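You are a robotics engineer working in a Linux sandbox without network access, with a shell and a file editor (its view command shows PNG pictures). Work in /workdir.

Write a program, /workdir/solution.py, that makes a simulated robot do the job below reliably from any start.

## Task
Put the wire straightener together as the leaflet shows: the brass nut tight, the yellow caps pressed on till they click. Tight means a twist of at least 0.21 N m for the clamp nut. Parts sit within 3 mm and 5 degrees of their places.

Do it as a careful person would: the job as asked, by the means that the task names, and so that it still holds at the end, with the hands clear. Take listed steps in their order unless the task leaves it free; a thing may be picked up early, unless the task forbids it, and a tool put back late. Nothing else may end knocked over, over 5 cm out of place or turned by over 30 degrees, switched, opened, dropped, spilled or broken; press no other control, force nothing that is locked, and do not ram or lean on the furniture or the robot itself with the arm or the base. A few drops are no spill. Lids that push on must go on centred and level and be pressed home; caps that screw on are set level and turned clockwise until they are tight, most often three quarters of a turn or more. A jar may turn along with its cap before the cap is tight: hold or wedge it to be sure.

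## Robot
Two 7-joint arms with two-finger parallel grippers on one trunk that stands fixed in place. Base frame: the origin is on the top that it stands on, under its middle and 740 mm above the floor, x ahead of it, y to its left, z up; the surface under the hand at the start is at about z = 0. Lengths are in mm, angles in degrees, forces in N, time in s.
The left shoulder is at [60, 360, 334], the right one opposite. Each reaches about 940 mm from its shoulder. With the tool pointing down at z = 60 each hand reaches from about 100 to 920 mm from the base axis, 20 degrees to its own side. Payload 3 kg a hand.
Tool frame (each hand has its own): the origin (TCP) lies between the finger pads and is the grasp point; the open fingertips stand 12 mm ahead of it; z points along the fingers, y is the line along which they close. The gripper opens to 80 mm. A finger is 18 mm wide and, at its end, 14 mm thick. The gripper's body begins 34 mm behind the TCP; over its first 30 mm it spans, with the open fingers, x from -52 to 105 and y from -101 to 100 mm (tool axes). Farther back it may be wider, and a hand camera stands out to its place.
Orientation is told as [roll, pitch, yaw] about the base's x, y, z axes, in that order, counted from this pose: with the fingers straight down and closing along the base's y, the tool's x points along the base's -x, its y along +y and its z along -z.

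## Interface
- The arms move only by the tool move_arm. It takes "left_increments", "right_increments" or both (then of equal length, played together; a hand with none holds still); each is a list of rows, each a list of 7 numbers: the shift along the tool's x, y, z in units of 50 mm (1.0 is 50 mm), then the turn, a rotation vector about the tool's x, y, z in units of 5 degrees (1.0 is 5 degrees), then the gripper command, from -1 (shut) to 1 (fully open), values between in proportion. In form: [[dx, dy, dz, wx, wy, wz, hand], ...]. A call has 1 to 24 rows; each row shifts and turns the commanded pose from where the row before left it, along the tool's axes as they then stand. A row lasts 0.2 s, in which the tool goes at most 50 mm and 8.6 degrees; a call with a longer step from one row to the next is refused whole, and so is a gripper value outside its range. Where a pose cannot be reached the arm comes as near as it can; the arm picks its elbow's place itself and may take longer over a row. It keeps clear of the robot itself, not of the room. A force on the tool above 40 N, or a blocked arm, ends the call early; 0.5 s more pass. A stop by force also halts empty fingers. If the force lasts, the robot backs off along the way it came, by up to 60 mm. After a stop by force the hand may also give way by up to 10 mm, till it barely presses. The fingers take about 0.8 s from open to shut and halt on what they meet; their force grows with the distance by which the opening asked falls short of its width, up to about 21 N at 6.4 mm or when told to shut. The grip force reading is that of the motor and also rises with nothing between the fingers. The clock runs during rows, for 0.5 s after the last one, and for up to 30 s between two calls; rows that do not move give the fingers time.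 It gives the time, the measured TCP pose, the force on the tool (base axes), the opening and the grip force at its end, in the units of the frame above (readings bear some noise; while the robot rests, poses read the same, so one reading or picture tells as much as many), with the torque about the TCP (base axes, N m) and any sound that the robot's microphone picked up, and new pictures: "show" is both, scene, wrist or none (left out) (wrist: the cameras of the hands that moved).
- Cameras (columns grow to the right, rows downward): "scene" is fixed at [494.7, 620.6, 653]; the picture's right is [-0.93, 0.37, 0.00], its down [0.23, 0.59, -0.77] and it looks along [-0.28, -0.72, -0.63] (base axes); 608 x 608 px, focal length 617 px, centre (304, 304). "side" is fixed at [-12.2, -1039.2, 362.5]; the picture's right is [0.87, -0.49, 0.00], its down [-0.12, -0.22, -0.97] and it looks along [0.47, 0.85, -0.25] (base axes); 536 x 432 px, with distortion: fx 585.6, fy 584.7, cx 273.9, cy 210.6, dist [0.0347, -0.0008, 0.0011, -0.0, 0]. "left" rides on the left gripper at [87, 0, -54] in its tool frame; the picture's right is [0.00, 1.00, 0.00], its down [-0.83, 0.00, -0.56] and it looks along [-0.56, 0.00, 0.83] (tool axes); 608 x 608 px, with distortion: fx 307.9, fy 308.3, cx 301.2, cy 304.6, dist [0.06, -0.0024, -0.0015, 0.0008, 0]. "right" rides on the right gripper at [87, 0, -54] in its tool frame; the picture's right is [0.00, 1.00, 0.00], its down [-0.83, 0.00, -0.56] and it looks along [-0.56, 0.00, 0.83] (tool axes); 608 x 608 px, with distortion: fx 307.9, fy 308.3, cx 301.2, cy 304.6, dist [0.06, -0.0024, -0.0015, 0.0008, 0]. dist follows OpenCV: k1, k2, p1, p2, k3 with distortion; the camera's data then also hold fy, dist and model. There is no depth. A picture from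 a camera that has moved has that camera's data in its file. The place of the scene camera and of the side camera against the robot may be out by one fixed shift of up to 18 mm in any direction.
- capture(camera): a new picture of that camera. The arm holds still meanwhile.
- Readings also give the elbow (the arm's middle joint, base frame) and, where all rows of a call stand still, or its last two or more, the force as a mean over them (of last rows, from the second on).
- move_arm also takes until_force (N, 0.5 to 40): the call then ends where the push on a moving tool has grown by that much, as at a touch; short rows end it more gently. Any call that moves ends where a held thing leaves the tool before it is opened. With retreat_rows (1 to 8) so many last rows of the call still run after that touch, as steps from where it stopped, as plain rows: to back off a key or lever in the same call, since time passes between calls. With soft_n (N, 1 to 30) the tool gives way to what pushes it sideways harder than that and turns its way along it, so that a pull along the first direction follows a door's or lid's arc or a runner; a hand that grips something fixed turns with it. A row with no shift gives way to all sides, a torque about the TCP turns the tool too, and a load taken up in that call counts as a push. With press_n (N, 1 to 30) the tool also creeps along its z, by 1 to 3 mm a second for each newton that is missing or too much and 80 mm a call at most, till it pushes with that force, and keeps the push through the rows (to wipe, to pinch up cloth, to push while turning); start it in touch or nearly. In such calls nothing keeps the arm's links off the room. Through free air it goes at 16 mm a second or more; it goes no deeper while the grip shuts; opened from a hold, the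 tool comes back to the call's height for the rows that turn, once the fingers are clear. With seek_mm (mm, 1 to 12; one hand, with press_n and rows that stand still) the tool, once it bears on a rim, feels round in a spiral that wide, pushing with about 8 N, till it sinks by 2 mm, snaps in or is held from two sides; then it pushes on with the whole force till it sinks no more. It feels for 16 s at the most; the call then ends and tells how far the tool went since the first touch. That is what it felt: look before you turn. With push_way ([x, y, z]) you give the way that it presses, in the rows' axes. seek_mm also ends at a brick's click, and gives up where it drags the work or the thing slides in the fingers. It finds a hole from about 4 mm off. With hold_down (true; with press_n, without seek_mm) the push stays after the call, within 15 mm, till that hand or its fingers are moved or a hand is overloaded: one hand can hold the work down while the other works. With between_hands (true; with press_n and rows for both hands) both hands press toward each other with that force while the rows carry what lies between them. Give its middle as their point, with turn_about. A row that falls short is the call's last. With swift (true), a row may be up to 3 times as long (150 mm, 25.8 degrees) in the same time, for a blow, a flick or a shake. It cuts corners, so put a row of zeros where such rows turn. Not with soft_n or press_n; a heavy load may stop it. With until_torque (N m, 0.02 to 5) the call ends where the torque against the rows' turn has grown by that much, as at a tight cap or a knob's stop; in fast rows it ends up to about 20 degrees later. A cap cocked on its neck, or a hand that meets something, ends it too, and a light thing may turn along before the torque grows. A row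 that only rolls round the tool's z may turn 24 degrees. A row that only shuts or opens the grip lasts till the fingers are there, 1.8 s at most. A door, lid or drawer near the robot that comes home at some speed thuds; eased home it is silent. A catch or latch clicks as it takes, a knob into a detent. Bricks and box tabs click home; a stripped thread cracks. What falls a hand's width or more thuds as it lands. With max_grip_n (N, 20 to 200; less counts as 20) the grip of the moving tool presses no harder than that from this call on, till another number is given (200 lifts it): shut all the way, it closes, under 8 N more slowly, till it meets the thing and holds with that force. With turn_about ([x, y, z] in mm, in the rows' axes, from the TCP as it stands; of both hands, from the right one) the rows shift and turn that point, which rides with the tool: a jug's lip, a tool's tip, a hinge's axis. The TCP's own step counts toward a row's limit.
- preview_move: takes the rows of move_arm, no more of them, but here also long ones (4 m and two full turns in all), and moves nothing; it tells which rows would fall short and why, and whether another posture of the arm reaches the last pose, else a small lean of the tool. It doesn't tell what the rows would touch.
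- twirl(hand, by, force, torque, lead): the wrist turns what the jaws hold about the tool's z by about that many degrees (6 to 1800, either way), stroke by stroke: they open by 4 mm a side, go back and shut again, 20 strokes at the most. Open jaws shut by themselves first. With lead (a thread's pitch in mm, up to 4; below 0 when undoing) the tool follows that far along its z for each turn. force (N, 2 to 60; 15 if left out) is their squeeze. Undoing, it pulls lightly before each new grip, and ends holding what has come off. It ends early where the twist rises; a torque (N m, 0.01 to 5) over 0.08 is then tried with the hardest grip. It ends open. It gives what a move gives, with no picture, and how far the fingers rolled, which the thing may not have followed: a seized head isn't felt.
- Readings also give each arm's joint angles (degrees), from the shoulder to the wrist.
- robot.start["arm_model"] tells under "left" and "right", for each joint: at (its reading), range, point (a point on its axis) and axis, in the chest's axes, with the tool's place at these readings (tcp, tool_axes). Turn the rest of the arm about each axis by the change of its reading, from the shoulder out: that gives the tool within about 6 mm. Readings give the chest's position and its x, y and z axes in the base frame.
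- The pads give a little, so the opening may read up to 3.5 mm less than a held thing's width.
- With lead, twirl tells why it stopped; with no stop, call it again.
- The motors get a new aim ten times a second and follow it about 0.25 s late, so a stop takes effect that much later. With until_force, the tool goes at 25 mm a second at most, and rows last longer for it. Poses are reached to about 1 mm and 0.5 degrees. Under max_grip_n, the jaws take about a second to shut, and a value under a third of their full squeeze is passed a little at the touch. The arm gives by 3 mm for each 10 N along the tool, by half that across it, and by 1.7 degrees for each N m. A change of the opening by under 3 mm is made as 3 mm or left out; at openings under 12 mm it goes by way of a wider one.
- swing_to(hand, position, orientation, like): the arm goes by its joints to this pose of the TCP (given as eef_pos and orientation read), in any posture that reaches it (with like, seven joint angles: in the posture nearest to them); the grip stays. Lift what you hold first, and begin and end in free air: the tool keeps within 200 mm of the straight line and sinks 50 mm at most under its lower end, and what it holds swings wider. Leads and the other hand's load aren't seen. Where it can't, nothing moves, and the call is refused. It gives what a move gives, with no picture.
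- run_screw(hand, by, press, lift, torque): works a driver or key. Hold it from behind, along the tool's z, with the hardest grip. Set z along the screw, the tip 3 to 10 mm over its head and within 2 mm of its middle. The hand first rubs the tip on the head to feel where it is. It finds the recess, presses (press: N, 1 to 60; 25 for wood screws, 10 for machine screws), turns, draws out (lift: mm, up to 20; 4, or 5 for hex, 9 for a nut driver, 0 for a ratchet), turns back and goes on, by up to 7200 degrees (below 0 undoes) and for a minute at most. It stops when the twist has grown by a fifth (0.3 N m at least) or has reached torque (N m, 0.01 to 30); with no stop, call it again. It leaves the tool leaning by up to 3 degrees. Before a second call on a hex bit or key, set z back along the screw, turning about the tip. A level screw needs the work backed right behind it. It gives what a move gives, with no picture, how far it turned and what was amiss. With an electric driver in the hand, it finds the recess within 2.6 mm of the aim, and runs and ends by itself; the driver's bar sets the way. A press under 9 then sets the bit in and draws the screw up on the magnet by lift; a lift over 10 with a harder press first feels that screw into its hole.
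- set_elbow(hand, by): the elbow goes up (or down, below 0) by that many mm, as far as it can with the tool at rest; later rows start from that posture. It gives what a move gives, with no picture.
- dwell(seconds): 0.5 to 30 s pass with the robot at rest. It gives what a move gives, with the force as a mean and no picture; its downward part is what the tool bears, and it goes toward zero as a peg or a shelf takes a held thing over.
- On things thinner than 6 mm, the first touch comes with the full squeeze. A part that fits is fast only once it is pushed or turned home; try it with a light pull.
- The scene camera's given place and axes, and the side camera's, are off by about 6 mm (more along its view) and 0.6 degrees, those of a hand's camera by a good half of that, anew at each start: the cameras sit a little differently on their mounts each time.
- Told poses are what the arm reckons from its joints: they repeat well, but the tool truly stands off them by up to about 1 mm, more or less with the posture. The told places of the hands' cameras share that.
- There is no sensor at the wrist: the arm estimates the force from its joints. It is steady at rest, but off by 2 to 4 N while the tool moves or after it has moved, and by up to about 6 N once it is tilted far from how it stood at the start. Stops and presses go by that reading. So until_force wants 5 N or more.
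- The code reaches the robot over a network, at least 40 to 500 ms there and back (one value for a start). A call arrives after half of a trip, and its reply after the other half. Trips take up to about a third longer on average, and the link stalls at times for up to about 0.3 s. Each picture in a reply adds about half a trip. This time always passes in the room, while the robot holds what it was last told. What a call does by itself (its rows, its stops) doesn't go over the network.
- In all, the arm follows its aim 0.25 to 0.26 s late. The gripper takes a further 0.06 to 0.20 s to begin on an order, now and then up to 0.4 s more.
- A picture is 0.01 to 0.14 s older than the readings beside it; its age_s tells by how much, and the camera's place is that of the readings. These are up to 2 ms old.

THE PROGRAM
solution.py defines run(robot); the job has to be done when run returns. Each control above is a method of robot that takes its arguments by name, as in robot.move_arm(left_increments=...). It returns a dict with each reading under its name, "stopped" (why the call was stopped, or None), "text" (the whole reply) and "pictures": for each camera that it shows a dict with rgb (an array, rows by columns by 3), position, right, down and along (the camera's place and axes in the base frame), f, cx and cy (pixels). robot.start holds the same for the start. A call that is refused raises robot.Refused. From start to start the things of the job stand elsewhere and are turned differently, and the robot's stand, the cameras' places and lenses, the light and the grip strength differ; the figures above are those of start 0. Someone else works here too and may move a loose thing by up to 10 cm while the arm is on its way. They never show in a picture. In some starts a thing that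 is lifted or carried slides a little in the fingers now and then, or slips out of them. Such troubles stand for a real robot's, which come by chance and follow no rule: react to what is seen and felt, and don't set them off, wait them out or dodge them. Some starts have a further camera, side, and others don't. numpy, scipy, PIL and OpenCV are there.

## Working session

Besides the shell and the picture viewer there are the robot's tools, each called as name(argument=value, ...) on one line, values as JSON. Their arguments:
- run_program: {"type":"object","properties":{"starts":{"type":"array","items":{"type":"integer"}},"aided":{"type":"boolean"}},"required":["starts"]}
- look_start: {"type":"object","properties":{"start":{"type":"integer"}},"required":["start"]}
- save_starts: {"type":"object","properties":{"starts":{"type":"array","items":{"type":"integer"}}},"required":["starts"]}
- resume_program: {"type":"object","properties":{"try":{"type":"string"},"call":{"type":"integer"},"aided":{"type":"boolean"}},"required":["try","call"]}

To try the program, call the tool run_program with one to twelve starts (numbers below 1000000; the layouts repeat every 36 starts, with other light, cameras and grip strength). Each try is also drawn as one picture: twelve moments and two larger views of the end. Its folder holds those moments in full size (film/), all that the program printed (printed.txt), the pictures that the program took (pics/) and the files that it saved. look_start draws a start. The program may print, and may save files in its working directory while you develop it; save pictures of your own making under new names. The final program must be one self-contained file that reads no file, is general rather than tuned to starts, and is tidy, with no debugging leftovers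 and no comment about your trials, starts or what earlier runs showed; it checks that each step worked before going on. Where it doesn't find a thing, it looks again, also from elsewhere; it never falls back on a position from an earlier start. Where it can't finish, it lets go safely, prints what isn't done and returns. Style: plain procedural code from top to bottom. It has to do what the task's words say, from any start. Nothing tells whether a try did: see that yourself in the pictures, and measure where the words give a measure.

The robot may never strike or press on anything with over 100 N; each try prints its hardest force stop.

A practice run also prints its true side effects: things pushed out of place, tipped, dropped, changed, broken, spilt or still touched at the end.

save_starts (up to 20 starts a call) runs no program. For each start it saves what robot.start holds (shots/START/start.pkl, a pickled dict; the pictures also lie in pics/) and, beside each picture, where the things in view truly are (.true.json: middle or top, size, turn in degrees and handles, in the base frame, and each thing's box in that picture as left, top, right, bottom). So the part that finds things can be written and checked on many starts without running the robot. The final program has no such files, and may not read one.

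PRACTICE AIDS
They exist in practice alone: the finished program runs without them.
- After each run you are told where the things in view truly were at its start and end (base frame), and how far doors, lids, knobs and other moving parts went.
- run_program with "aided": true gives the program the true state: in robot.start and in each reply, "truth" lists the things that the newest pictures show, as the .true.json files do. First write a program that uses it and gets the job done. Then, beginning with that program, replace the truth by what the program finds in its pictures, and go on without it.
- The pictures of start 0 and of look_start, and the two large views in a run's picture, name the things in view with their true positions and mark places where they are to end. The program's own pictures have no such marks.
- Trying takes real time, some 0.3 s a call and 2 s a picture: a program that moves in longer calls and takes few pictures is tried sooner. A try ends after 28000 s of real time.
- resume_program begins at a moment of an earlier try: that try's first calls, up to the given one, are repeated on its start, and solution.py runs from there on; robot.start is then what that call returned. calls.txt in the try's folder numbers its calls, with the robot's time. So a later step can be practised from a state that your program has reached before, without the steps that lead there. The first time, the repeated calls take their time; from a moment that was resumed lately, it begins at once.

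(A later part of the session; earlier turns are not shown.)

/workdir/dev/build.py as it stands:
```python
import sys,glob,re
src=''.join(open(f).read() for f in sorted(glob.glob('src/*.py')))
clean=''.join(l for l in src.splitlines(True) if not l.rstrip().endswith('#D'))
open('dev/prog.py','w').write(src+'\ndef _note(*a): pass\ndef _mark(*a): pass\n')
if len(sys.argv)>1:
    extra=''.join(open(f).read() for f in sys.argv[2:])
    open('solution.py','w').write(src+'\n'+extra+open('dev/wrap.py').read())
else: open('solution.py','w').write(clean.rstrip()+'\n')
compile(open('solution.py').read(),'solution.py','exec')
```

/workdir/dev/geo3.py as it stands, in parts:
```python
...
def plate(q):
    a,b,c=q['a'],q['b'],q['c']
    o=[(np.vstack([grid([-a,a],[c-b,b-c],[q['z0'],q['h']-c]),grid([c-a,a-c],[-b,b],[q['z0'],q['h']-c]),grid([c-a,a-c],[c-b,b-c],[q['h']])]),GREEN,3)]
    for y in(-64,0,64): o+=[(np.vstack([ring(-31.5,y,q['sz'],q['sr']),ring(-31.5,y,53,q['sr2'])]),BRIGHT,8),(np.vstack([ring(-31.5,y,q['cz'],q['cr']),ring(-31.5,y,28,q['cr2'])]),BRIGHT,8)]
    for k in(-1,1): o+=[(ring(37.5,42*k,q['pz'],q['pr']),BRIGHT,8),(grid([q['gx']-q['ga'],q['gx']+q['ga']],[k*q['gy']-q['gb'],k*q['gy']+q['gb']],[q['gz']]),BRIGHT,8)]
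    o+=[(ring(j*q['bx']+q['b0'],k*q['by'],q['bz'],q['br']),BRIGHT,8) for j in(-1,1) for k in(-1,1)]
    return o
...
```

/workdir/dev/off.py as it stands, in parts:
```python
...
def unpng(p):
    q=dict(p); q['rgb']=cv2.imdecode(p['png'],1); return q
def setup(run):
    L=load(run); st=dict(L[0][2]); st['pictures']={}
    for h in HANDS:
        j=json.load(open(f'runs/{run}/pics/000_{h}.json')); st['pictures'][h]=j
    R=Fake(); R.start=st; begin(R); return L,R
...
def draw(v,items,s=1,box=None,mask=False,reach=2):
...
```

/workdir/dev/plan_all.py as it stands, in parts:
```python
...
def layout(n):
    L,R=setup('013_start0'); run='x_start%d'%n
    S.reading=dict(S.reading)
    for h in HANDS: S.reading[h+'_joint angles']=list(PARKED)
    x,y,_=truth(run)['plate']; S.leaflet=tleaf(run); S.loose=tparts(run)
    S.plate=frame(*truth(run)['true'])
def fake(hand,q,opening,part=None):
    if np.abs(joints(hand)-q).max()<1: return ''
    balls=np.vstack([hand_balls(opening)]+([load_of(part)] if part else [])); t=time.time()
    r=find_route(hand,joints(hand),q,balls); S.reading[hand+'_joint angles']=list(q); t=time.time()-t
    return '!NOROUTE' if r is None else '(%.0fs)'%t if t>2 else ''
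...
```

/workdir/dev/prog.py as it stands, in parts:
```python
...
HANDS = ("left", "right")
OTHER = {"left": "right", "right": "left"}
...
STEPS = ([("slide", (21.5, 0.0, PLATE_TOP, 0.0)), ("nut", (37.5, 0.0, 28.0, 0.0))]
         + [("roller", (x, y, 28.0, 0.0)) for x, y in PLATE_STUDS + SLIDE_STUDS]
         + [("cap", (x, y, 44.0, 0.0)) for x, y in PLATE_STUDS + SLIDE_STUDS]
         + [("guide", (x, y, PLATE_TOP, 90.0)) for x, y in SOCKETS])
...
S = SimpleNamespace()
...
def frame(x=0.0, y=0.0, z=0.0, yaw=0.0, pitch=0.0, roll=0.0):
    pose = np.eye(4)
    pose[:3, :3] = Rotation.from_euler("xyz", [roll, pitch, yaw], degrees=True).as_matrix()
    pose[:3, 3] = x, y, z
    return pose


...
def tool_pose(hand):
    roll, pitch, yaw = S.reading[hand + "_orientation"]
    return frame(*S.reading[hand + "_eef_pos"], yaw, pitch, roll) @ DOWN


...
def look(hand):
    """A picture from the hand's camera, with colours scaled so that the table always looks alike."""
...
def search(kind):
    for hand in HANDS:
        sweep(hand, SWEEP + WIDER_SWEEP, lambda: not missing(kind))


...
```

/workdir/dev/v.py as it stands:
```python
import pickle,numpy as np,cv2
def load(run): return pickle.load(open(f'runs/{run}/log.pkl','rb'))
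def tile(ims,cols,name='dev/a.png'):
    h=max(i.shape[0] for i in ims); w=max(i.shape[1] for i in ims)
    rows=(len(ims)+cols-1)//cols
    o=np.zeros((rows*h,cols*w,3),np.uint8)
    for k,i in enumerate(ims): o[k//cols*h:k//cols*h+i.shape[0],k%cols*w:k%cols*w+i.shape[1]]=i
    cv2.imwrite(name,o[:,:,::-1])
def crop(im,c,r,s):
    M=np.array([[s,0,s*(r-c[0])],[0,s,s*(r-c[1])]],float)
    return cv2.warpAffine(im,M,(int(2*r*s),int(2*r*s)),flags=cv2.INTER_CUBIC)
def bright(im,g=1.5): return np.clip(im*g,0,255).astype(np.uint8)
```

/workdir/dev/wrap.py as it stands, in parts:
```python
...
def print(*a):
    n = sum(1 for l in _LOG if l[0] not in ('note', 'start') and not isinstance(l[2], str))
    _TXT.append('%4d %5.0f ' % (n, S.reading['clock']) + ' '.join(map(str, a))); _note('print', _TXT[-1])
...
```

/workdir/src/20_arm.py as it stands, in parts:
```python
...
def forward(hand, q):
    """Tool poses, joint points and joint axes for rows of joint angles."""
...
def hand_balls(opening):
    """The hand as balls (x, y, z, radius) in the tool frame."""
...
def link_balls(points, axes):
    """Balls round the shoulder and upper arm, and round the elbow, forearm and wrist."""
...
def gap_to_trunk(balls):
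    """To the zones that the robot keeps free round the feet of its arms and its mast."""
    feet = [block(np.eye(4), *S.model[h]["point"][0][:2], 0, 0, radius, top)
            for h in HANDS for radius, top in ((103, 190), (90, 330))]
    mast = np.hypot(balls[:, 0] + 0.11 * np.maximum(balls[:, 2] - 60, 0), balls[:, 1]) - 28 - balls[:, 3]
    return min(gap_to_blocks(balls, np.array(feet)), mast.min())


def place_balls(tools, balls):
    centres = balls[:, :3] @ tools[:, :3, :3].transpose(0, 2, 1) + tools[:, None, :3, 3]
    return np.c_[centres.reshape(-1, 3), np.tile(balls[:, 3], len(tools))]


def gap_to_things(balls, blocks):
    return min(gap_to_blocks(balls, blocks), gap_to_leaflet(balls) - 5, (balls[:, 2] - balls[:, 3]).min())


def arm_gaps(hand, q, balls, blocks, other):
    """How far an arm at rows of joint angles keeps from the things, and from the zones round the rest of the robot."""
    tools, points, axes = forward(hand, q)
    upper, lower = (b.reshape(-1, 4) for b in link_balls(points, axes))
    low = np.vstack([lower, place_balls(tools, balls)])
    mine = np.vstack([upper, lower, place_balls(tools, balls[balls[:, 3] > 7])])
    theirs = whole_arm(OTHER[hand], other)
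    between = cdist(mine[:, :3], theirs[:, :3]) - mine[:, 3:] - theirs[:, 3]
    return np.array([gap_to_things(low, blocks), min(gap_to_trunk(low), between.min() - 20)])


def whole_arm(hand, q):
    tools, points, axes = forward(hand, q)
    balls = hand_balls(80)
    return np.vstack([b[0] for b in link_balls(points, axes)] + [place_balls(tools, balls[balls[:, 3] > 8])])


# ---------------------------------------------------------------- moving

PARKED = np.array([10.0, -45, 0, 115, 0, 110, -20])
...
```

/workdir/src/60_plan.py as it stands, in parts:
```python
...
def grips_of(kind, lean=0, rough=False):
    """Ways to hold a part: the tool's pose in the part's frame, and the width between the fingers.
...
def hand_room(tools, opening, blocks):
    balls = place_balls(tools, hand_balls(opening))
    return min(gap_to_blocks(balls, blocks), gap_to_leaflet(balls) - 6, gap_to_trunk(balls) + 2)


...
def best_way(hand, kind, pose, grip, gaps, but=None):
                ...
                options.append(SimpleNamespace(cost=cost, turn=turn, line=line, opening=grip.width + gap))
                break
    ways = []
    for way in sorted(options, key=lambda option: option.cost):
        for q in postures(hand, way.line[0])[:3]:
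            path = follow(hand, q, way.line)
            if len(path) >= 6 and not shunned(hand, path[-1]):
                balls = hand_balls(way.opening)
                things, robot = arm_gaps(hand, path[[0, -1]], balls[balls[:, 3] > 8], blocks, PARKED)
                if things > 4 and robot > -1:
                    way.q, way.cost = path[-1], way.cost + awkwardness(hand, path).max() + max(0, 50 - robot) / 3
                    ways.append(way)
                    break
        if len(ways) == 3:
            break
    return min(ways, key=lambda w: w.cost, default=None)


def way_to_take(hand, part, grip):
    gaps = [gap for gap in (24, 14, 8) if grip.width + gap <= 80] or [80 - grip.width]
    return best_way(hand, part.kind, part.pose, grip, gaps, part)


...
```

```bash
cd /workdir && export OMP_NUM_THREADS=1 && python3 - <<'E'
s=open('src/20_arm.py').read()
a=s.index('def place_balls'); b=s.index('def gap_to_things')
s=s[:a]+'''def place_balls(tools, balls):
    """The balls as they stand at each of the tool's poses."""
    centres = balls[:, :3] @ tools[:, :3, :3].transpose(0, 2, 1) + tools[:, None, :3, 3]
    return np.dstack([centres, np.tile(balls[:, 3], (len(tools), 1))])


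def gap_between(a, b):
    """The least distance between two sets of balls, posture by posture."""
    return (np.linalg.norm(a[:, :, None, :3] - b[:, None, :, :3], axis=3) - a[:, :, None, 3] - b[:, None, :, 3]).min()


'''+s[b:]
a=s.index('def arm_gaps'); b=s.index('# ---------------------------------------------------------------- moving')
s=s[:a]+'''def arm_gaps(hand, q, balls, blocks, other):
    """How far an arm at rows of joint angles keeps from the things, and from the zones round the robot's own parts."""
    tools, points, axes = forward(hand, q)
    upper, lower = link_balls(points, axes)
    bulk = place_balls(tools, balls[balls[:, 3] > 7.5])
    low = np.hstack([lower, place_balls(tools, balls)]).reshape(-1, 4)
    mine, theirs = np.hstack([upper, lower, bulk]).reshape(-1, 4), whole_arm(OTHER[hand], other)
    between = (cdist(mine[:, :3], theirs[:, :3]) - mine[:, 3:] - theirs[:, 3]).min()
    robot = min(gap_to_trunk(low), between - 20, gap_between(bulk, upper) - 17, gap_between(lower[:, 5:], upper) - 10)
    return np.array([gap_to_things(low, blocks), robot])


def whole_arm(hand, q):
    tools, points, axes = forward(hand, q)
    balls = hand_balls(80)
    return np.hstack([*link_balls(points, axes), place_balls(tools, balls[balls[:, 3] > 8])])[0]


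'''+s[b:]
open('src/20_arm.py','w').write(s)
s=open('src/60_plan.py').read()
s=s.replace("balls = place_balls(tools, hand_balls(opening))","balls = place_balls(tools, hand_balls(opening)).reshape(-1, 4)")
s=s.replace("arm_gaps(hand, path[[0, -1]], balls[balls[:, 3] > 8], blocks, PARKED)","arm_gaps(hand, path, balls[balls[:, 3] > 7.5], blocks, PARKED)")
s=s.replace("if things > 4 and robot > -1:","if things > 1 and robot > -1:")
open('src/60_plan.py','w').write(s)
E
python3 dev/build.py dbg
cat > dev/cover.py <<'E'
import sys; sys.path.insert(0,'dev')
from plan_all import *
layout(1); kind=sys.argv[1]; side=float(sys.argv[2]); S.plate=frame(322,0)
for r in (125,140,155,170,200,240):
    out=[]
    for b in (-60,-30,0,30,60,90):
        x,y=60+r*np.cos(np.radians(b)),side*(360-r*np.sin(np.radians(b)))
        part=SimpleNamespace(kind=kind,pose=frame(x,y,0,20)); S.loose=[part]; txt='--'
        for lean in (0,14,22,29,35):
            T=[(w.cost,h,w) for h in HANDS for g in grips_of(kind,lean,True) for w in [way_to_take(h,part,g)] if w]
            if T:
                c,h,w=min(T,key=lambda t:t[0]); txt='%s%d%s^%d'%(h[0],c,'f'*(abs(w.q[4])>80),lean)
                S.reading['left_joint angles']=S.reading['right_joint angles']=list(PARKED); txt+=fake(h,w.q,w.opening)
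                S.reading['left_joint angles']=S.reading['right_joint angles']=list(PARKED)
                if c<120: break
        out.append('%-14s'%txt)
    print(r,' '.join(out),flush=True)
E
(timeout 560 python3 dev/cover.py cap 1 > /tmp/c0.txt 2>&1 &); timeout 560 python3 dev/cover.py roller -1 > /tmp/c1.txt 2>&1; sleep 5; cat /tmp/c0.txt /tmp/c1.txt
```

```text
Traceback (most recent call last):
  File "/workdir/dev/cover.py", line 12, in <module>
    c,h,w=min(T,key=lambda t:t[0]); txt='%s%d%s^%d'%(h[0],c,'f'*(abs(w.q[4])>80),lean)
                                                            ~~~^^~~~~~~~~~~~~~~~
TypeError: can't multiply sequence by non-int of type 'numpy.bool'
Traceback (most recent call last):
  File "/workdir/dev/cover.py", line 12, in <module>
    c,h,w=min(T,key=lambda t:t[0]); txt='%s%d%s^%d'%(h[0],c,'f'*(abs(w.q[4])>80),lean)
                                                            ~~~^^~~~~~~~~~~~~~~~
TypeError: can't multiply sequence by non-int of type 'numpy.bool'
```

```bash
cd /workdir && export OMP_NUM_THREADS=1 && cat > dev/calls.py <<'E'
import sys; sys.path.insert(0,'dev')
from off import *
run,a,b=sys.argv[1],int(sys.argv[2]),int(sys.argv[3])
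L,R=setup(run); n=0
for name,kw,r in L[1:]:
    if name=='note' or isinstance(r,str): continue
    n+=1
    if 'left_eef_pos' not in r: continue
    h=kw.get('hand') or ('left' if 'left_increments' in kw else 'right')
    if a<=n<=b:
        rows=np.array(kw.get(h+'_increments',[[0]*7])); S.reading=r; T=tool_pose(h)
        print(n,name[:5],h[0],len(rows),(rows[:,:3].sum(0)*50).round(1),{k:v for k,v in kw.items() if 'incr' not in k and k not in('hand','like','position','orientation')} or '',r[h+'_eef_pos'],np.round(r[h+'_orientation']).astype(int),'F',r[h+'_wrist_force'],'w',r[h+'_gripper_width'],(r['stopped'] or '')[-60:])
E
python3 dev/calls.py 024_start0 344 358; grep -n "guide" runs/024_start8/dbg.txt | head -12; grep -A16 "plan guide" runs/024_start2/dbg.txt | sed -n 16,48p | cut -c1-140
```

```text
344 move_ l 1 [-0.1 -0.  -0.2]  [291.4, -100.5, 74.6] [  0   0 -60] F [-1.0, -0.8, 3.0] w 21.3 
345 move_ l 3 [ 0.1 -0.2 10.1] {'until_force': 12} [291.2, -100.5, 66.8] [  0   1 -60] F [-1.3, 1.7, 7.8] w 21.3 
346 move_ l 6 [0. 0. 0.] {'press_n': 8} [291.1, -100.1, 62.4] [  0   0 -60] F [-2.1, 0.9, 7.8] w 21.3 
347 move_ l 8 [0. 0. 0.] {'press_n': 30} [292.2, -101.7, 55.4] [  0   0 -60] F [-4.0, 7.6, 29.9] w 21.3 
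348 move_ l 2 [0. 0. 0.]  [292.2, -101.6, 55.6] [  0   0 -60] F [-0.2, -1.7, 1.0] w 28.3 
349 move_ l 3 [  0.4  -0.1 -22. ]  [291.1, -99.7, 64.8] [  0   0 -60] F [-0.2, -1.5, -0.2] w 28.3 
350 move_ l 2 [0. 0. 0.]  [291.0, -100.3, 64.8] [  0   0 -60] F [0.0, -1.2, 0.1] w 21.3 
351 move_ l 12 [0. 0. 0.] {'press_n': 30} [291.9, -101.7, 55.4] [  0   0 -60] F [-0.7, -1.9, 2.9] w 21.3  after the stop); the commanded pose is now the measured one
352 move_ l 5 [0. 0. 0.] {'press_n': 30} [292.1, -102.1, 55.3] [  0   0 -60] F [-6.1, 9.5, 30.7] w 21.3 
353 move_ l 2 [0. 0. 3.]  [292.1, -102.1, 55.3] [  0   0 -60] F [-7.2, 11.3, 35.8] w 21.3 
354 move_ l 5 [0. 0. 0.] {'press_n': 30} [292.1, -102.1, 55.3] [  0   0 -60] F [-6.1, 9.5, 30.7] w 21.3 
355 move_ l 2 [0. 0. 6.]  [292.1, -102.1, 55.3] [  0   0 -60] F [-4.3, 5.0, 19.8] w 21.3  after the stop); the commanded pose is now the measured one
356 move_ l 2 [  0.7   0.2 -22.3]  [292.3, -101.2, 77.3] [  0   0 -60] F [-0.8, -0.5, -2.3] w 21.3 
357 move_ l 2 [0. 0. 0.]  [292.3, -101.3, 77.2] [  0   0 -60] F [-0.8, -0.6, -2.2] w 28.3 
358 move_ l 2 [  0.   0. -30.]  [292.0, -101.4, 107.4] [  0   0 -60] F [-0.2, -0.3, -0.5] w 28.3 
165: 391   735   plan guide left 35 [390. 172.] lean 0 w 16.0 None
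166: 401   750     relocate guide 1.0 [-0.1 -1.4 -0.1 -2.4]
167: 403   753     relocate guide 0.97 [-0.  -0.5 -0.4 -0.7]
175: 418   773     seen guide 0.24 [-0.1  0.1 -1. ]
176: 452   817     looked round {'guide': 1}
177: 452   817   plan guide left 104 [254. 213.] lean 0 w 16.0 None
178: 461   830     relocate guide 1.0 [ 0.9 -1.  -0.1 -2.5]
179: 463   833     relocate guide 1.0 [-0.1 -0.1 -0.1 -0.1]
198: 535   925     looked round {'guide': 1}
199: 535   925   plan guide left 40 [ 201. -120.] lean 0 w 28.0 None
200: 543   937     relocate guide 1.0 [-0.4  0.1 -0.3 -4.1]
201: 545   940     relocate guide 1.0 [-0.1 -0.2  0.  -0.2]
 514   988     relocate guide 1.0 [-0.  -1.2 -0.2  0.9]
 516   991     relocate guide 0.96 [-0.1  0.3 -0.3  0.5]
 518   995     grip 15.3 30.3
 529  1013     in hand 0.74 [ 0.6 -0.2 -2.1  0.  -0.7  0. ] 15.3
 529  1013     plate 0.52 [ 0.  -0.  -0.2  0.1 -0.2  0.1]
 531  1015     in hand 0.55 [ 1.1  0.   2.6 -0.  -7.8 -0. ] 15.3
 531  1015     plate 0.42 [ 0.9  0.1 -0.4  0.1 -0.1  0.3]
 533  1018       ! stopped in row 4 (left hand): the force on the tool changed by as much as was asked; the commanded pose now li []
 534  1020     rest [-0.2 -0.2 -3.8] [2.9, 0.7, 4.7]
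 535  1025       ! stopped in row 8 (left hand): it sank and bears again, or is held from two sides; the commanded pose is now th []
 535  1025     seek [ 0.1  0.1 -3.2] [-0.4, -0.7, 0.0]
 537  1027     in hand 0.76 [ 0.4 -0.  -2.2  0.   0.4  0. ] 15.3
 537  1027     plate 0.53 [ 0.4  0.3 -0.3  0.1 -0.3  0.1]
 539  1029     in hand 0.7 [ 4.9  0.9 -3.  -0.  16.4  0. ] 15.3
 539  1029     plate 0.45 [ 0.8  0.2 -0.4  0.1 -0.1  0.2]
 541  1033       ! stopped in row 3 (left hand): the force on the tool changed by as much as was asked; the commanded pose now li []
```

```bash
cd /workdir && export OMP_NUM_THREADS=1 && sed -i "s/'f'\*(abs(w.q\[4\])>80)/'f'*bool(abs(w.q[4])>80)/" dev/cover.py && (timeout 560 python3 dev/cover.py cap 1 > /tmp/c0.txt 2>&1 &); (timeout 560 python3 dev/cover.py roller -1 > /tmp/c1.txt 2>&1 &) ; python3 - <<'E'
import sys; sys.path.insert(0,'dev')
from v import *
n=0
for name,kw,r in load('024_start0')[1:]:
    if name=='note' or isinstance(r,str): continue
    n+=1
    if n in (345,346,347,348,349,352): print(n,[l for l in r['text'].splitlines() if not l.startswith(('right','chest','left_joint','left_elbow','left_ori','left_gri','clock'))])
E
```

```text
345 ['left_eef_pos: [291.2, -100.5, 66.8]', 'left_wrist_force: [-1.3, 1.7, 7.8]', 'left_torque: [0.07, 0.06, -0.15]', "left joints allow a turn about the tool's z of: [250.0, -150.0]"]
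346 ['left_eef_pos: [291.1, -100.1, 62.4]', 'left_wrist_force: [-2.1, 0.9, 7.8]', 'left_mean force: [-1.53, 0.4, 6.29]', 'left_torque: [0.08, -0.09, -0.11]', "left joints allow a turn about the tool's z of: [250.0, -150.0]"]
347 ['left_eef_pos: [292.2, -101.7, 55.4]', 'left_wrist_force: [-4.0, 7.6, 29.9]', 'left_mean force: [-3.49, 5.45, 24.57]', 'left_torque: [-0.01, 0.22, -0.2]', "left joints allow a turn about the tool's z of: [250.0, -150.0]"]
348 ['left_eef_pos: [292.2, -101.6, 55.6]', 'left_wrist_force: [-0.2, -1.7, 1.0]', 'left_mean force: [-0.2, -1.78, 1.15]', 'left_torque: [0.0, 0.11, -0.28]', "left joints allow a turn about the tool's z of: [250.0, -150.0]"]
349 ['left_eef_pos: [291.1, -99.7, 64.8]', 'left_wrist_force: [-0.2, -1.5, -0.2]', 'left_torque: [-0.08, 0.07, -0.16]', "left joints allow a turn about the tool's z of: [250.0, -150.0]"]
352 ['left_eef_pos: [292.1, -102.1, 55.3]', 'left_wrist_force: [-6.1, 9.5, 30.7]', 'left_mean force: [-5.39, 7.88, 26.78]', 'left_torque: [0.15, 0.05, -0.15]', "left joints allow a turn about the tool's z of: [250.0, -150.0]", 'stops so far: 1, the hardest at 40 N']
```

```bash
cd /workdir && export OMP_NUM_THREADS=1 && grep -h "pressed\|topped\|pushed" runs/024_start*/dbg.txt | cut -c12-80 | awk '{printf "%s | ", $0} NR%2==0{print ""}' | head -30; python3 dev/calls.py 024_start9 200 460 | grep -A3 "press_n': 30" | head -14 | cut -c1-140; python3 dev/calls.py 024_start9 100 200 | grep -A3 "press_n': 8" | head -9 | cut -c1-140; cat /tmp/c0.txt /tmp/c1.txt
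```

```text
      ! stopped in row 5 (left hand): the force on the tool changed b |       ! stopped in row 8 (left hand): it sank and bears again, or is  | 
      ! stopped in row 8 (left hand): it sank and bears again, or is  |     pressed [ 0. -0.  1.] [-7.7, 10.2, 31.6] | 
    pressed [-1.7  0.3  5.3] [-4.0, 7.6, 29.9] |       ! stopped in row 7 (left hand): the force on the tool passed it | 
    topped [-0.3 -0.1 22.2] [-0.7, -1.9, 2.9] |     pushed [-0.7 -0.1 22.3] [-7.2, 11.3, 35.8] | 
      ! stopped in row 2 (left hand): the force on the tool passed it |     pushed [-0.7 -0.1 22.3] [-4.3, 5.0, 19.8] | 
      ! stopped in row 8 (left hand): it sank and bears again, or is  |     pressed [ 0.6 -0.5  1.4] [-5.5, 10.4, 29.3] | 
    pressed [-0.1 -0.   1.5] [-5.0, 10.8, 30.8] |     pressed [ 0.  -0.3  0.7] [-8.4, 8.5, 29.5] | 
      ! stopped in row 3 (right hand): the force on the tool changed  |       ! stopped in row 8 (right hand): it sank and bears again, or is | 
    pressed [ 0.4 -0.1  1.2] [-6.0, -5.2, 29.4] |       ! stopped in row 3 (right hand): the force on the tool passed i | 
    pressed [ 0.  -0.2  1.2] [0.4, 1.6, -0.9] |       ! stopped in row 4 (left hand): the force on the tool changed b | 
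      ! stopped (left hand): the held thing left the tool; the comman |       ! stopped in row 4 (right hand): the force on the tool changed  | 
    pressed [0.2 0.5 1.6] [-7.6, -11.4, 30.3] |     pressed [0.  0.1 0.7] [-7.1, -9.9, 30.0] | 
    pressed [-0.6  0.3  1.1] [-7.1, -14.1, 30.4] |     pressed [0.1 0.1 0.8] [-8.2, -12.2, 30.3] | 
      ! stopped in row 5 (right hand): the force on the tool changed  |       ! stopped (right hand): the held thing left the tool; the comma | 
    pressed [-0.1  0.1  1. ] [-7.9, -14.2, 28.8] |       ! stopped in row 4 (right hand): the force on the tool changed  | 
      ! stopped in row 4 (right hand): the held thing left the tool;  |       ! stopped in row 8 (left hand): it sank and bears again, or is  | 
      ! stopped in row 3 (left hand): the force on the tool passed it |     pressed [0.6 0.1 0.2] [-0.4, -0.8, 1.3] | 
    pressed [ 0.5 -0.4  0.5] [-10.1, 7.7, 30.1] |       ! stopped in row 8 (right hand): it sank and bears again, or is | 
    pressed [ 0.  -0.1  0.8] [-4.2, -11.2, 29.0] |     pressed [ 0.4 -0.2  0.6] [-8.0, 8.6, 29.7] | 
      ! stopped in row 3 (right hand): the arm was blocked (arm near  |       ! stopped in row 14 (right hand): the arm was blocked (arm near | 
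      ! stopped in row 6 (right hand): the arm was blocked (arm near  |       ! stopped in row 3 (right hand): the arm was blocked (arm near  | 
      ! stopped in row 7 (right hand): the arm was blocked (arm near  |       ! stopped in row 5 (left hand): the force on the tool changed b | 
    pressed [0.4 0.2 0.6] [-7.3, 5.7, 30.1] |       ! stopped in row 4 (left hand): the force on the tool changed b | 
      ! stopped in row 8 (left hand): it sank and bears again, or is  |       ! stopped in row 4 (left hand): the force on the tool changed b | 
      ! stopped in row 8 (left hand): it sank and bears again, or is  |       ! stopped in row 3 (left hand): the force on the tool changed b | 
      ! stopped in row 8 (left hand): it sank and bears again, or is  |       ! stopped in row 2 (left hand): the force on the tool changed b | 
      ! stopped (left hand): the held thing left the tool; the comman |       ! stopped in row 5 (right hand): the force on the tool changed  | 
      ! stopped in row 8 (right hand): it sank and bears again, or is |       ! stopped in row 3 (left hand): the force on the tool changed b | 
    pressed [0.6 0.4 0.1] [-8.5, 9.0, 29.8] |     pressed [ 0.   0.1 -0.3] [-2.6, -8.2, 29.4] | 
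    pressed [ 0.1 -0.1 -0. ] [-2.7, -11.8, 29.8] |     pressed [ 0.3  0.7 -0.1] [-6.3, 9.2, 30.9] | 
324 move_ r 8 [0. 0. 0.] {'press_n': 30} [290.7, -13.9, 59.6] [ 0  0 60] F [-10.1, -10.0, 31.5] w 21.0 
325 move_ r 2 [0. 0. 0.]  [290.6, -14.1, 59.5] [ 0  0 60] F [-0.4, -0.5, 0.6] w 27.9 
326 move_ r 2 [  0.   -0.  -30.5]  [290.8, -14.2, 79.5] [ 0  0 60] F [-1.5, -0.2, -0.7] w 27.9 
328 move_ r 2 [0. 0. 0.]  [290.7, -14.2, 79.1] [ 0  0 60] F [-1.5, -0.2, -0.6] w 45.9 
--
346 move_ r 8 [0. 0. 0.] {'press_n': 30} [290.4, 49.8, 59.7] [-1 -2 60] F [-4.9, -11.7, 29.1] w 20.7 
347 move_ r 2 [0. 0. 0.]  [290.4, 49.7, 59.6] [-1 -2 60] F [-0.6, -1.6, 0.3] w 27.6 
348 move_ r 2 [ -0.   -0.  -30.4]  [289.1, 49.0, 79.7] [-1 -2 60] F [-0.3, -1.9, 0.0] w 27.6 
350 move_ r 2 [0. 0. 0.]  [289.1, 48.9, 79.3] [-1 -2 60] F [-0.4, -1.9, -0.1] w 45.6 
--
368 move_ r 8 [0. 0. 0.] {'press_n': 30} [290.5, 113.5, 59.7] [ 0 -2 60] F [-5.6, -11.5, 28.0] w 20.7 
369 move_ r 2 [0. 0. 0.]  [290.4, 113.4, 59.6] [ 0 -2 60] F [-0.5, -0.7, 0.0] w 27.6 
370 move_ r 2 [  0.   -0.  -30.4]  [289.6, 112.7, 78.8] [ 0 -2 60] F [-0.7, -1.1, 0.2] w 27.6 
372 swing r 1 [0 0 0]  [429.8, 20.1, 281.7] [-1 -1 50] F [-0.2, -1.0, 0.1] w 27.6 
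105 move_ l 6 [0. 0. 0.] {'press_n': 8} [327.7, 50.0, 44.7] [0 0 0] F [-4.3, 3.5, 4.5] w 74.1 
106 move_ l 2 [0. 0. 0.]  [327.7, 50.1, 44.8] [0 0 0] F [0.6, 1.4, -0.1] w 80.1 
107 move_ l 3 [  0.    0.  -45.2]  [328.4, 50.4, 88.2] [0 0 0] F [1.5, 0.1, -1.3] w 80.1 
109 move_ l 2 [0. 0. 0.]  [328.5, 50.3, 87.9] [0 0 0] F [1.6, 0.1, -1.1] w 54.9 
--
125 move_ l 6 [0. 0. 0.] {'press_n': 8} [359.9, 50.0, 67.6] [  0  -1 -75] F [-1.4, 2.0, 6.2] w 30.9 
126 twirl l 1 [0 0 0] {'by': 1800, 'force': 15, 'torque': 0.35, 'lead': 1.25} [360.3, 50.5, 64.6] [ 0  0 74] F [1.0, -0.7, 0.3] w 48.0 
128 move_ l 1 [ 0.7 -0.2  1.6]  [360.6, 49.5, 63.2] [ 0  0 74] F [0.7, -0.7, 0.9] w 48.0 
129 twirl l 1 [0 0 0] {'by': 1800, 'force': 15, 'torque': 0.35, 'lead': 1.25} [360.0, 50.5, 60.8] [ 0  0 83] F [1.0, -0.1, 0.5] w 48.0 
```

```bash
cd /workdir && for s in 0 1 2 3 4 5 6 7 8 9 10 11; do grep -B7 -A3 "held thing left" runs/024_start$s/dbg.txt | grep -v "plate" | cut -c1-125 | sed "s/^/$s:/; s/  */ /g; s/stopped in row//; s/the force on the tool changed by as much.*/UNTIL/; s/it sank and bears again.*/SANK/; s/the commanded pose.*//"; done | head -70; cat /tmp/c0.txt /tmp/c1.txt
```

```text
2: 186 427 rest [ 0. -0.3 -0.2] [2.0, 1.9, 5.5]
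2: 189 430 seen roller 0.74 [ 0.2 -0.4 -0.6]
2: 189 430 plan roller right 24 [302. 245.] lean 0 w 40.0 None
2: 198 446 relocate roller 1.0 [-0.4 0.9 0.3 0. ]
2: 200 450 relocate roller 0.99 [ 0.2 -0.5 -0.1 0. ]
2: 202 454 grip 39.3 29.9
2: 203 456 !  4 (right hand): the held thing left the tool; 
2: 203 456 LOST roller [301. 244. 86.] 0.0
2: 207 459 looked round {}
2: 207 459 plan roller right 17 [213. 161.] lean 0 w 40.0 None
2:--
2: 545 1044 in hand 0.66 [ -2.3 -0.7 0.8 0. -21.5 0. ] 15.3
2: 547 1046 in hand 0.65 [ 3.2 -0.4 -2.2 -0. 17.8 0. ] 15.3
2: 549 1050 !  2 (left hand): UNTIL
2: 550 1052 rest [ -1. 0.5 -15.7] [-2.5, -0.6, 6.3]
2: 551 1069 seek [ -1.5 -0. -15.5] [-0.3, 2.8, 7.7]
2: 553 1073 ! stopped (left hand): the held thing left the tool; 
2: 558 1083 Not done: the guide could not be fitted; 1 parts are not in place.
11: 169 505 rest [-0.2 -0.3 -0.4] [-2.7, -1.5, 7.2]
11: 172 509 seen roller 0.75 [ 0.2 -0.2 -0.1]
11: 172 509 plan roller left 101 [456. 605.] lean 0 w 40.0 None
11: 180 524 relocate roller 0.99 [ 1.1 0.8 0.1 -0. ]
11: 182 528 relocate roller 1.0 [-0.6 0. -0. -0. ]
11: 184 533 grip 39.2 32.7
11: 186 536 ! stopped (left hand): the held thing left the tool; 
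11: 186 536 LOST roller [468. 524. 83.] 0.0
11: 190 540 looked round {}
11: 190 540 plan roller left 78 [473. 533.] lean 0 w 40.0 None
11:--
11: 423 941 grip 20.9 33.0
11: 427 946 in hand 0.98 [ 0.7 0. -0.2 0. -1. -0. ] 20.9
11: 429 951 !  5 (right hand): UNTIL
11: 432 954 plan cap right 26 [320. -61.] lean 0 w 22.0 None
11: 435 959 relocate cap 1.0 [-0.1 -0. 0.1 -0. ]
11: 437 963 relocate cap 1.0 [ 0.1 -0.2 0.5 -0. ]
11: 439 967 grip 20.9 33.0
11: 442 971 ! stopped (right hand): the held thing left the tool; 
11: 442 971 LOST cap [337. 22. 98.] 0.0
11: 446 975 looked round {}
11: 446 975 plan cap right 33 [342. 40.] lean 0 w 22.0 None
```

```bash
cd /workdir && cat > dev/inhand.py <<'E'
import sys,re,glob,numpy as np
for f in sorted(glob.glob('runs/%s_start*/dbg.txt'%sys.argv[1])):
    kind=None; out=[]
    for l in open(f):
        m=re.search(r'plan (\w+) .* w (\d+)',l)
        if m: kind=m[1][0]+(m[2] if m[1]=='guide' else '')
        m=re.search(r'^ *(\d+) .*in hand ([\d.]+) \[(.*)\]',l)
        if m:
            v=np.array(m[3].split(),float)
            if np.abs(v[:3]).max()>1.5 or np.abs(v[3:]).max()>2.5 or float(m[2])<0.5: out.append('%s@%s %s x%.1f z%.1f p%.0f'%(kind,m[1],m[2],v[0],v[2],v[4]))
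    print(f.split('/')[1][9:],' | '.join(out[:14]))
E
python3 dev/inhand.py 024; cat /tmp/c0.txt /tmp/c1.txt
```

```text
0 
1 
10 n@132 0.45 x-0.2 z0.1 p1 | n@134 0.34 x-0.4 z0.2 p0 | r@259 0.77 x1.7 z1.4 p1
11 r@288 0.63 x-0.2 z6.5 p-0 | r@310 0.47 x0.9 z-0.5 p1 | g28@483 0.79 x1.4 z1.8 p-1 | g28@557 1.0 x1.1 z1.8 p-2
2 g16@529 0.74 x0.6 z-2.1 p-1 | g16@531 0.55 x1.1 z2.6 p-8 | g16@537 0.76 x0.4 z-2.2 p0 | g16@539 0.7 x4.9 z-3.0 p16 | g16@545 0.66 x-2.3 z0.8 p-22 | g16@547 0.65 x3.2 z-2.2 p18
3 
4 
5 
6 
7 
8 n@128 0.41 x-0.4 z0.2 p0 | c@354 0.81 x1.7 z-0.1 p-1 | g16@410 0.96 x1.5 z-1.6 p-1 | g16@412 0.61 x-1.7 z2.0 p-0 | g16@630 0.93 x1.2 z-1.7 p-1 | g16@632 0.64 x2.3 z-0.1 p0 | g16@635 0.96 x-2.1 z-0.8 p-0 | g16@709 0.96 x1.0 z-1.6 p-1 | g16@711 0.75 x3.4 z0.3 p-7 | g16@714 0.91 x-2.1 z0.0 p-0 | g16@722 0.97 x0.5 z-1.9 p1 | g16@726 1.0 x-1.0 z2.1 p-1 | g16@784 0.7 x3.4 z-0.9 p-0 | g16@787 0.94 x-2.4 z-0.8 p-0
9 
125 l106^35        l92^35         r56^29         r37^29         r42^29         r61^29        
125 r210^35        --             l34^29         l33^29         l35f^29        l34^29        
```

```bash
cd /workdir && export OMP_NUM_THREADS=1 && cat >> dev/off.py <<'E'
def view_at(run,calls):
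    """views of the capture calls with these numbers (as in dbg.txt)"""
    L,R=setup(run); n=0; out={}
    for name,kw,r in L[1:]:
        if name=='note':
            if kw[0]=='state': vars(S).update({k:v for k,v in pickle.loads(kw[3]).items() if k!='reading'})
            continue
        if isinstance(r,str): continue
        n+=1
        if name=='capture':
            if n in calls and kw['camera'] in HANDS:
                R.capture=lambda camera,r=r:{'pictures':{camera:unpng(r['pictures'][camera])}}
                v=look(kw['camera']); v.reading=S.reading; v.mount=dict(S.mount); v.plate=S.plate; v.fitted=list(S.fitted); v.loose=list(S.loose); out[n]=v
        elif 'left_eef_pos' in r: S.reading=r
        if n>=max(calls): break
    return [out[c] for c in calls]
def use(v): S.reading=v.reading; S.mount=v.mount; S.plate=v.plate; S.fitted=v.fitted; S.loose=v.loose
E
cat > /tmp/a.py <<'E'
import sys; sys.path.insert(0,'dev')
from off import *
ims=[]
for run,cs,g in (('024_start8',[410,412,632],0),('024_start2',[529,531],0),('024_start11',[483],1)):
    for v in view_at(run,cs):
        use(v); grip=grips_of('guide')[g].pose; pose=v.tool@np.linalg.inv(grip)
        im=draw(v,[('guide',pose)],2,mask=False); ims.append(bright(im[2*110:2*330,2*200:2*400],1.6))
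tile(ims,3)
E
python3 /tmp/a.py
```

```text
(no output)
```

View /workdir/dev/a.png

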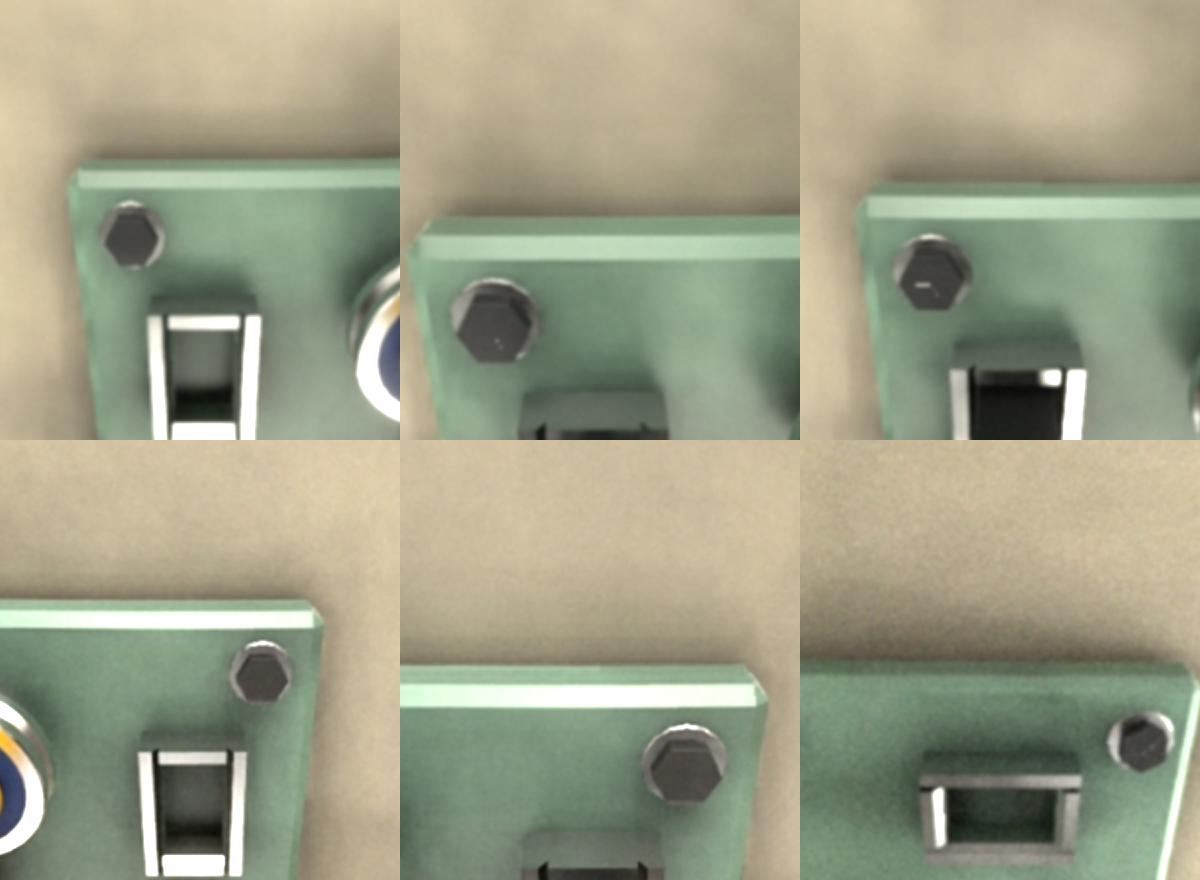

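```bash
cd /workdir && export OMP_NUM_THREADS=1 && sed -i 's/im\[2\*110:2\*330,2\*200:2\*400\]/im[2*320:2*500,2*220:2*385]/' /tmp/a.py && python3 /tmp/a.py
```

```text
(no output)
```

View /workdir/dev/a.png

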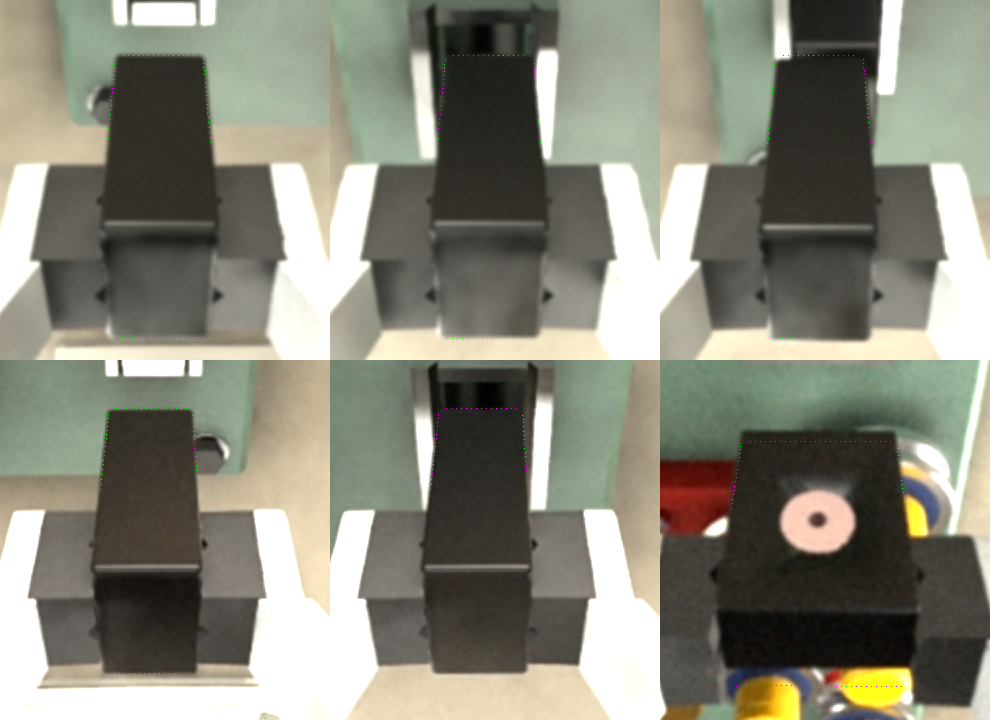

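```bash
cd /workdir && cat > dev/rests.py <<'E'
import sys,re,glob,numpy as np
for f in sorted(glob.glob('runs/%s_start*/dbg.txt'%sys.argv[1])):
    kind=None; out=[]; ih=np.zeros(6)
    for l in open(f):
        m=re.search(r'plan (\w+) (\w)',l)
        if m: kind=m[1]; hand=m[2]; ih=np.zeros(6)
        m=re.search(r'in hand ([\d.]+) \[(.*)\]',l)
        if m: ih+=np.array(m[2].split(),float)
        m=re.search(r'(rest|seek|pressed) \[(.*?)\]',l)
        if m and kind==sys.argv[2]:
            v=np.array(m[2].split(),float)
            out.append(('| %s ih%.1f,%.1f,%.1f '%(hand,*ih[:3]) if m[1]=='rest' else '')+'%s%.1f,%.1f,%.1f'%(m[1][0],*v))
    if out: print(f.split('/')[1][9:],' '.join(out[:16]))
E
python3 dev/rests.py 024 cap; cat /tmp/c0.txt /tmp/c1.txt
```

```text
0 | l ih0.3,-0.3,0.1 r-0.2,-0.2,-6.3 s1.0,0.4,-1.4 p0.0,-0.0,1.0 | l ih0.6,-0.3,-0.3 r0.3,0.1,-1.7 p-1.7,0.3,5.3
10 | l ih0.8,-0.5,-0.2 r0.1,-0.3,-5.8 s1.6,-0.2,-1.2 p0.6,-0.5,1.4 | l ih0.6,-0.5,0.2 r0.4,-0.3,-1.6 p-0.1,-0.0,1.5 | l ih0.4,-0.6,-0.7 r0.4,-0.1,-1.8 p0.0,-0.3,0.7 | r ih1.1,-0.1,-0.3 r-0.2,0.1,-6.5 s0.6,-0.6,-1.7 p0.4,-0.1,1.2 | r ih0.1,-0.1,0.2 r0.0,-0.5,-1.1 p0.0,-0.2,1.2
11 | r ih0.7,0.1,-0.1 r1.0,0.3,-2.0 p0.2,0.5,1.6 | r ih-0.1,0.0,-0.6 r0.3,0.1,-1.5 p0.0,0.1,0.7 | r ih0.1,-0.1,-0.1 r-0.2,0.1,-1.5 p-0.6,0.3,1.1 | r ih1.1,-0.1,-0.1 r0.5,0.3,-1.4 p0.1,0.1,0.8 | r ih0.3,0.0,-0.3 r0.3,0.1,-1.0 p-0.1,0.1,1.0
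2 | l ih0.0,-0.1,0.3 r0.1,0.4,-7.0 s1.0,-0.2,-2.2 p0.6,0.1,0.2 | l ih0.5,-0.1,0.0 r0.5,-0.0,-3.1 p0.5,-0.4,0.5 | r ih0.6,0.0,0.1 r-0.6,-0.1,-5.9 s0.4,-0.3,-1.7 p0.0,-0.1,0.8 | l ih0.7,-0.1,0.1 r0.4,-0.1,-1.7 p0.4,-0.2,0.6 | l ih0.7,-0.1,0.0 r0.8,0.2,-1.9 p0.4,0.2,0.6
3 | l ih-0.3,0.0,-0.1 r0.6,0.5,-0.1 p0.6,0.4,0.1 | r ih0.9,0.1,-0.4 r0.4,0.1,-1.6 p0.0,0.1,-0.3 | r ih-0.1,0.2,0.2 r0.2,-0.5,-1.3 p0.1,-0.1,-0.0 | l ih0.3,0.0,-0.3 r0.3,0.7,-0.2 p0.3,0.7,-0.1 | r ih0.4,0.1,-0.8 r0.3,0.2,-6.2 s0.3,1.0,-1.2 p0.2,0.5,0.4
4 | l ih0.3,-0.3,0.1 r0.3,-0.5,-7.0 s1.4,-0.1,-1.9 p0.5,-0.4,0.6 | l ih0.1,-0.4,0.4 r1.1,0.1,-2.9 p0.3,-0.0,1.1 | r ih0.6,0.0,-0.4 r0.8,0.3,-0.4 p0.4,0.1,0.7 | l ih0.2,-0.3,-0.2 r-0.0,-0.1,-1.2 p0.2,0.2,0.2
8 | l ih0.4,-0.1,0.2 r-0.2,-0.1,-6.4 s1.2,0.2,-1.7 p0.7,-0.2,0.4 | l ih0.3,-0.1,0.0 r0.0,0.3,-6.8 s0.9,-0.4,-1.7 p0.6,-0.2,0.7 | r ih0.8,0.0,0.4 r0.6,0.2,-2.7 p0.2,0.3,1.3 | r ih1.3,0.0,0.3 r0.0,-0.4,-6.8 s1.2,-0.6,-2.2 p0.7,-0.7,0.2 | r ih0.1,0.0,0.1 r0.6,-0.2,-1.5 p0.6,0.1,1.1
9 | r ih0.2,0.0,0.0 r0.5,0.0,-2.1 p0.2,0.5,0.4 | r ih0.2,0.0,0.1 r-0.1,-0.0,-6.5 s1.3,0.7,-1.5 p0.6,0.2,0.7 | r ih-0.4,0.0,0.5 r0.5,0.5,-6.4 s1.0,0.3,-1.4 p0.5,-0.0,1.2 | l ih0.3,-0.1,0.0 r0.1,0.2,-1.0 p0.2,0.1,1.3 | l ih-0.2,-0.1,0.0 r-0.2,-0.0,-1.5 p-0.4,-0.1,1.2
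125 l106^35        l92^35         r56^29         r37^29         r42^29         r61^29        
140 l86^35         l103^29        r61^14         r57^14         r33^14         r36^14        
155 l108f^14       l108f^14       r48^14         r53^0          r19^14         r41^14        
125 r210^35        --             l34^29         l33^29         l35f^29        l34^29        
140 r126^35        l52^35         l36^14         l35^14         l28^14         l28^14        
155 r107f^14       r107f^14       l36^0          l34^0          l16^14         l18^14        
```

```bash
cd /workdir && export OMP_NUM_THREADS=1 && cat > /tmp/a.py <<'E'
import sys; sys.path.insert(0,'dev')
from off import *
ims=[]
for run,cs,kind,k in (('024_start5',[162,165],'nut',1),('024_start10',[134],'nut',1),('024_start3',[453],'guide',12),('024_start8',[418],'guide',12),('024_start1',[461],'roller',None)):
    for v in view_at(run,cs):
        use(v)
        pose=S.plate@frame(*STEPS[k][1]) if k else frame(405,39)
        if run=='024_start10': pose=v.tool@np.linalg.inv(grips_of('nut')[0].pose)
        ims.append(bright(draw(v,[(kind,pose)],2,box=82),1.3))
tile(ims,3)
E
python3 /tmp/a.py
```

```text
(no output)
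```

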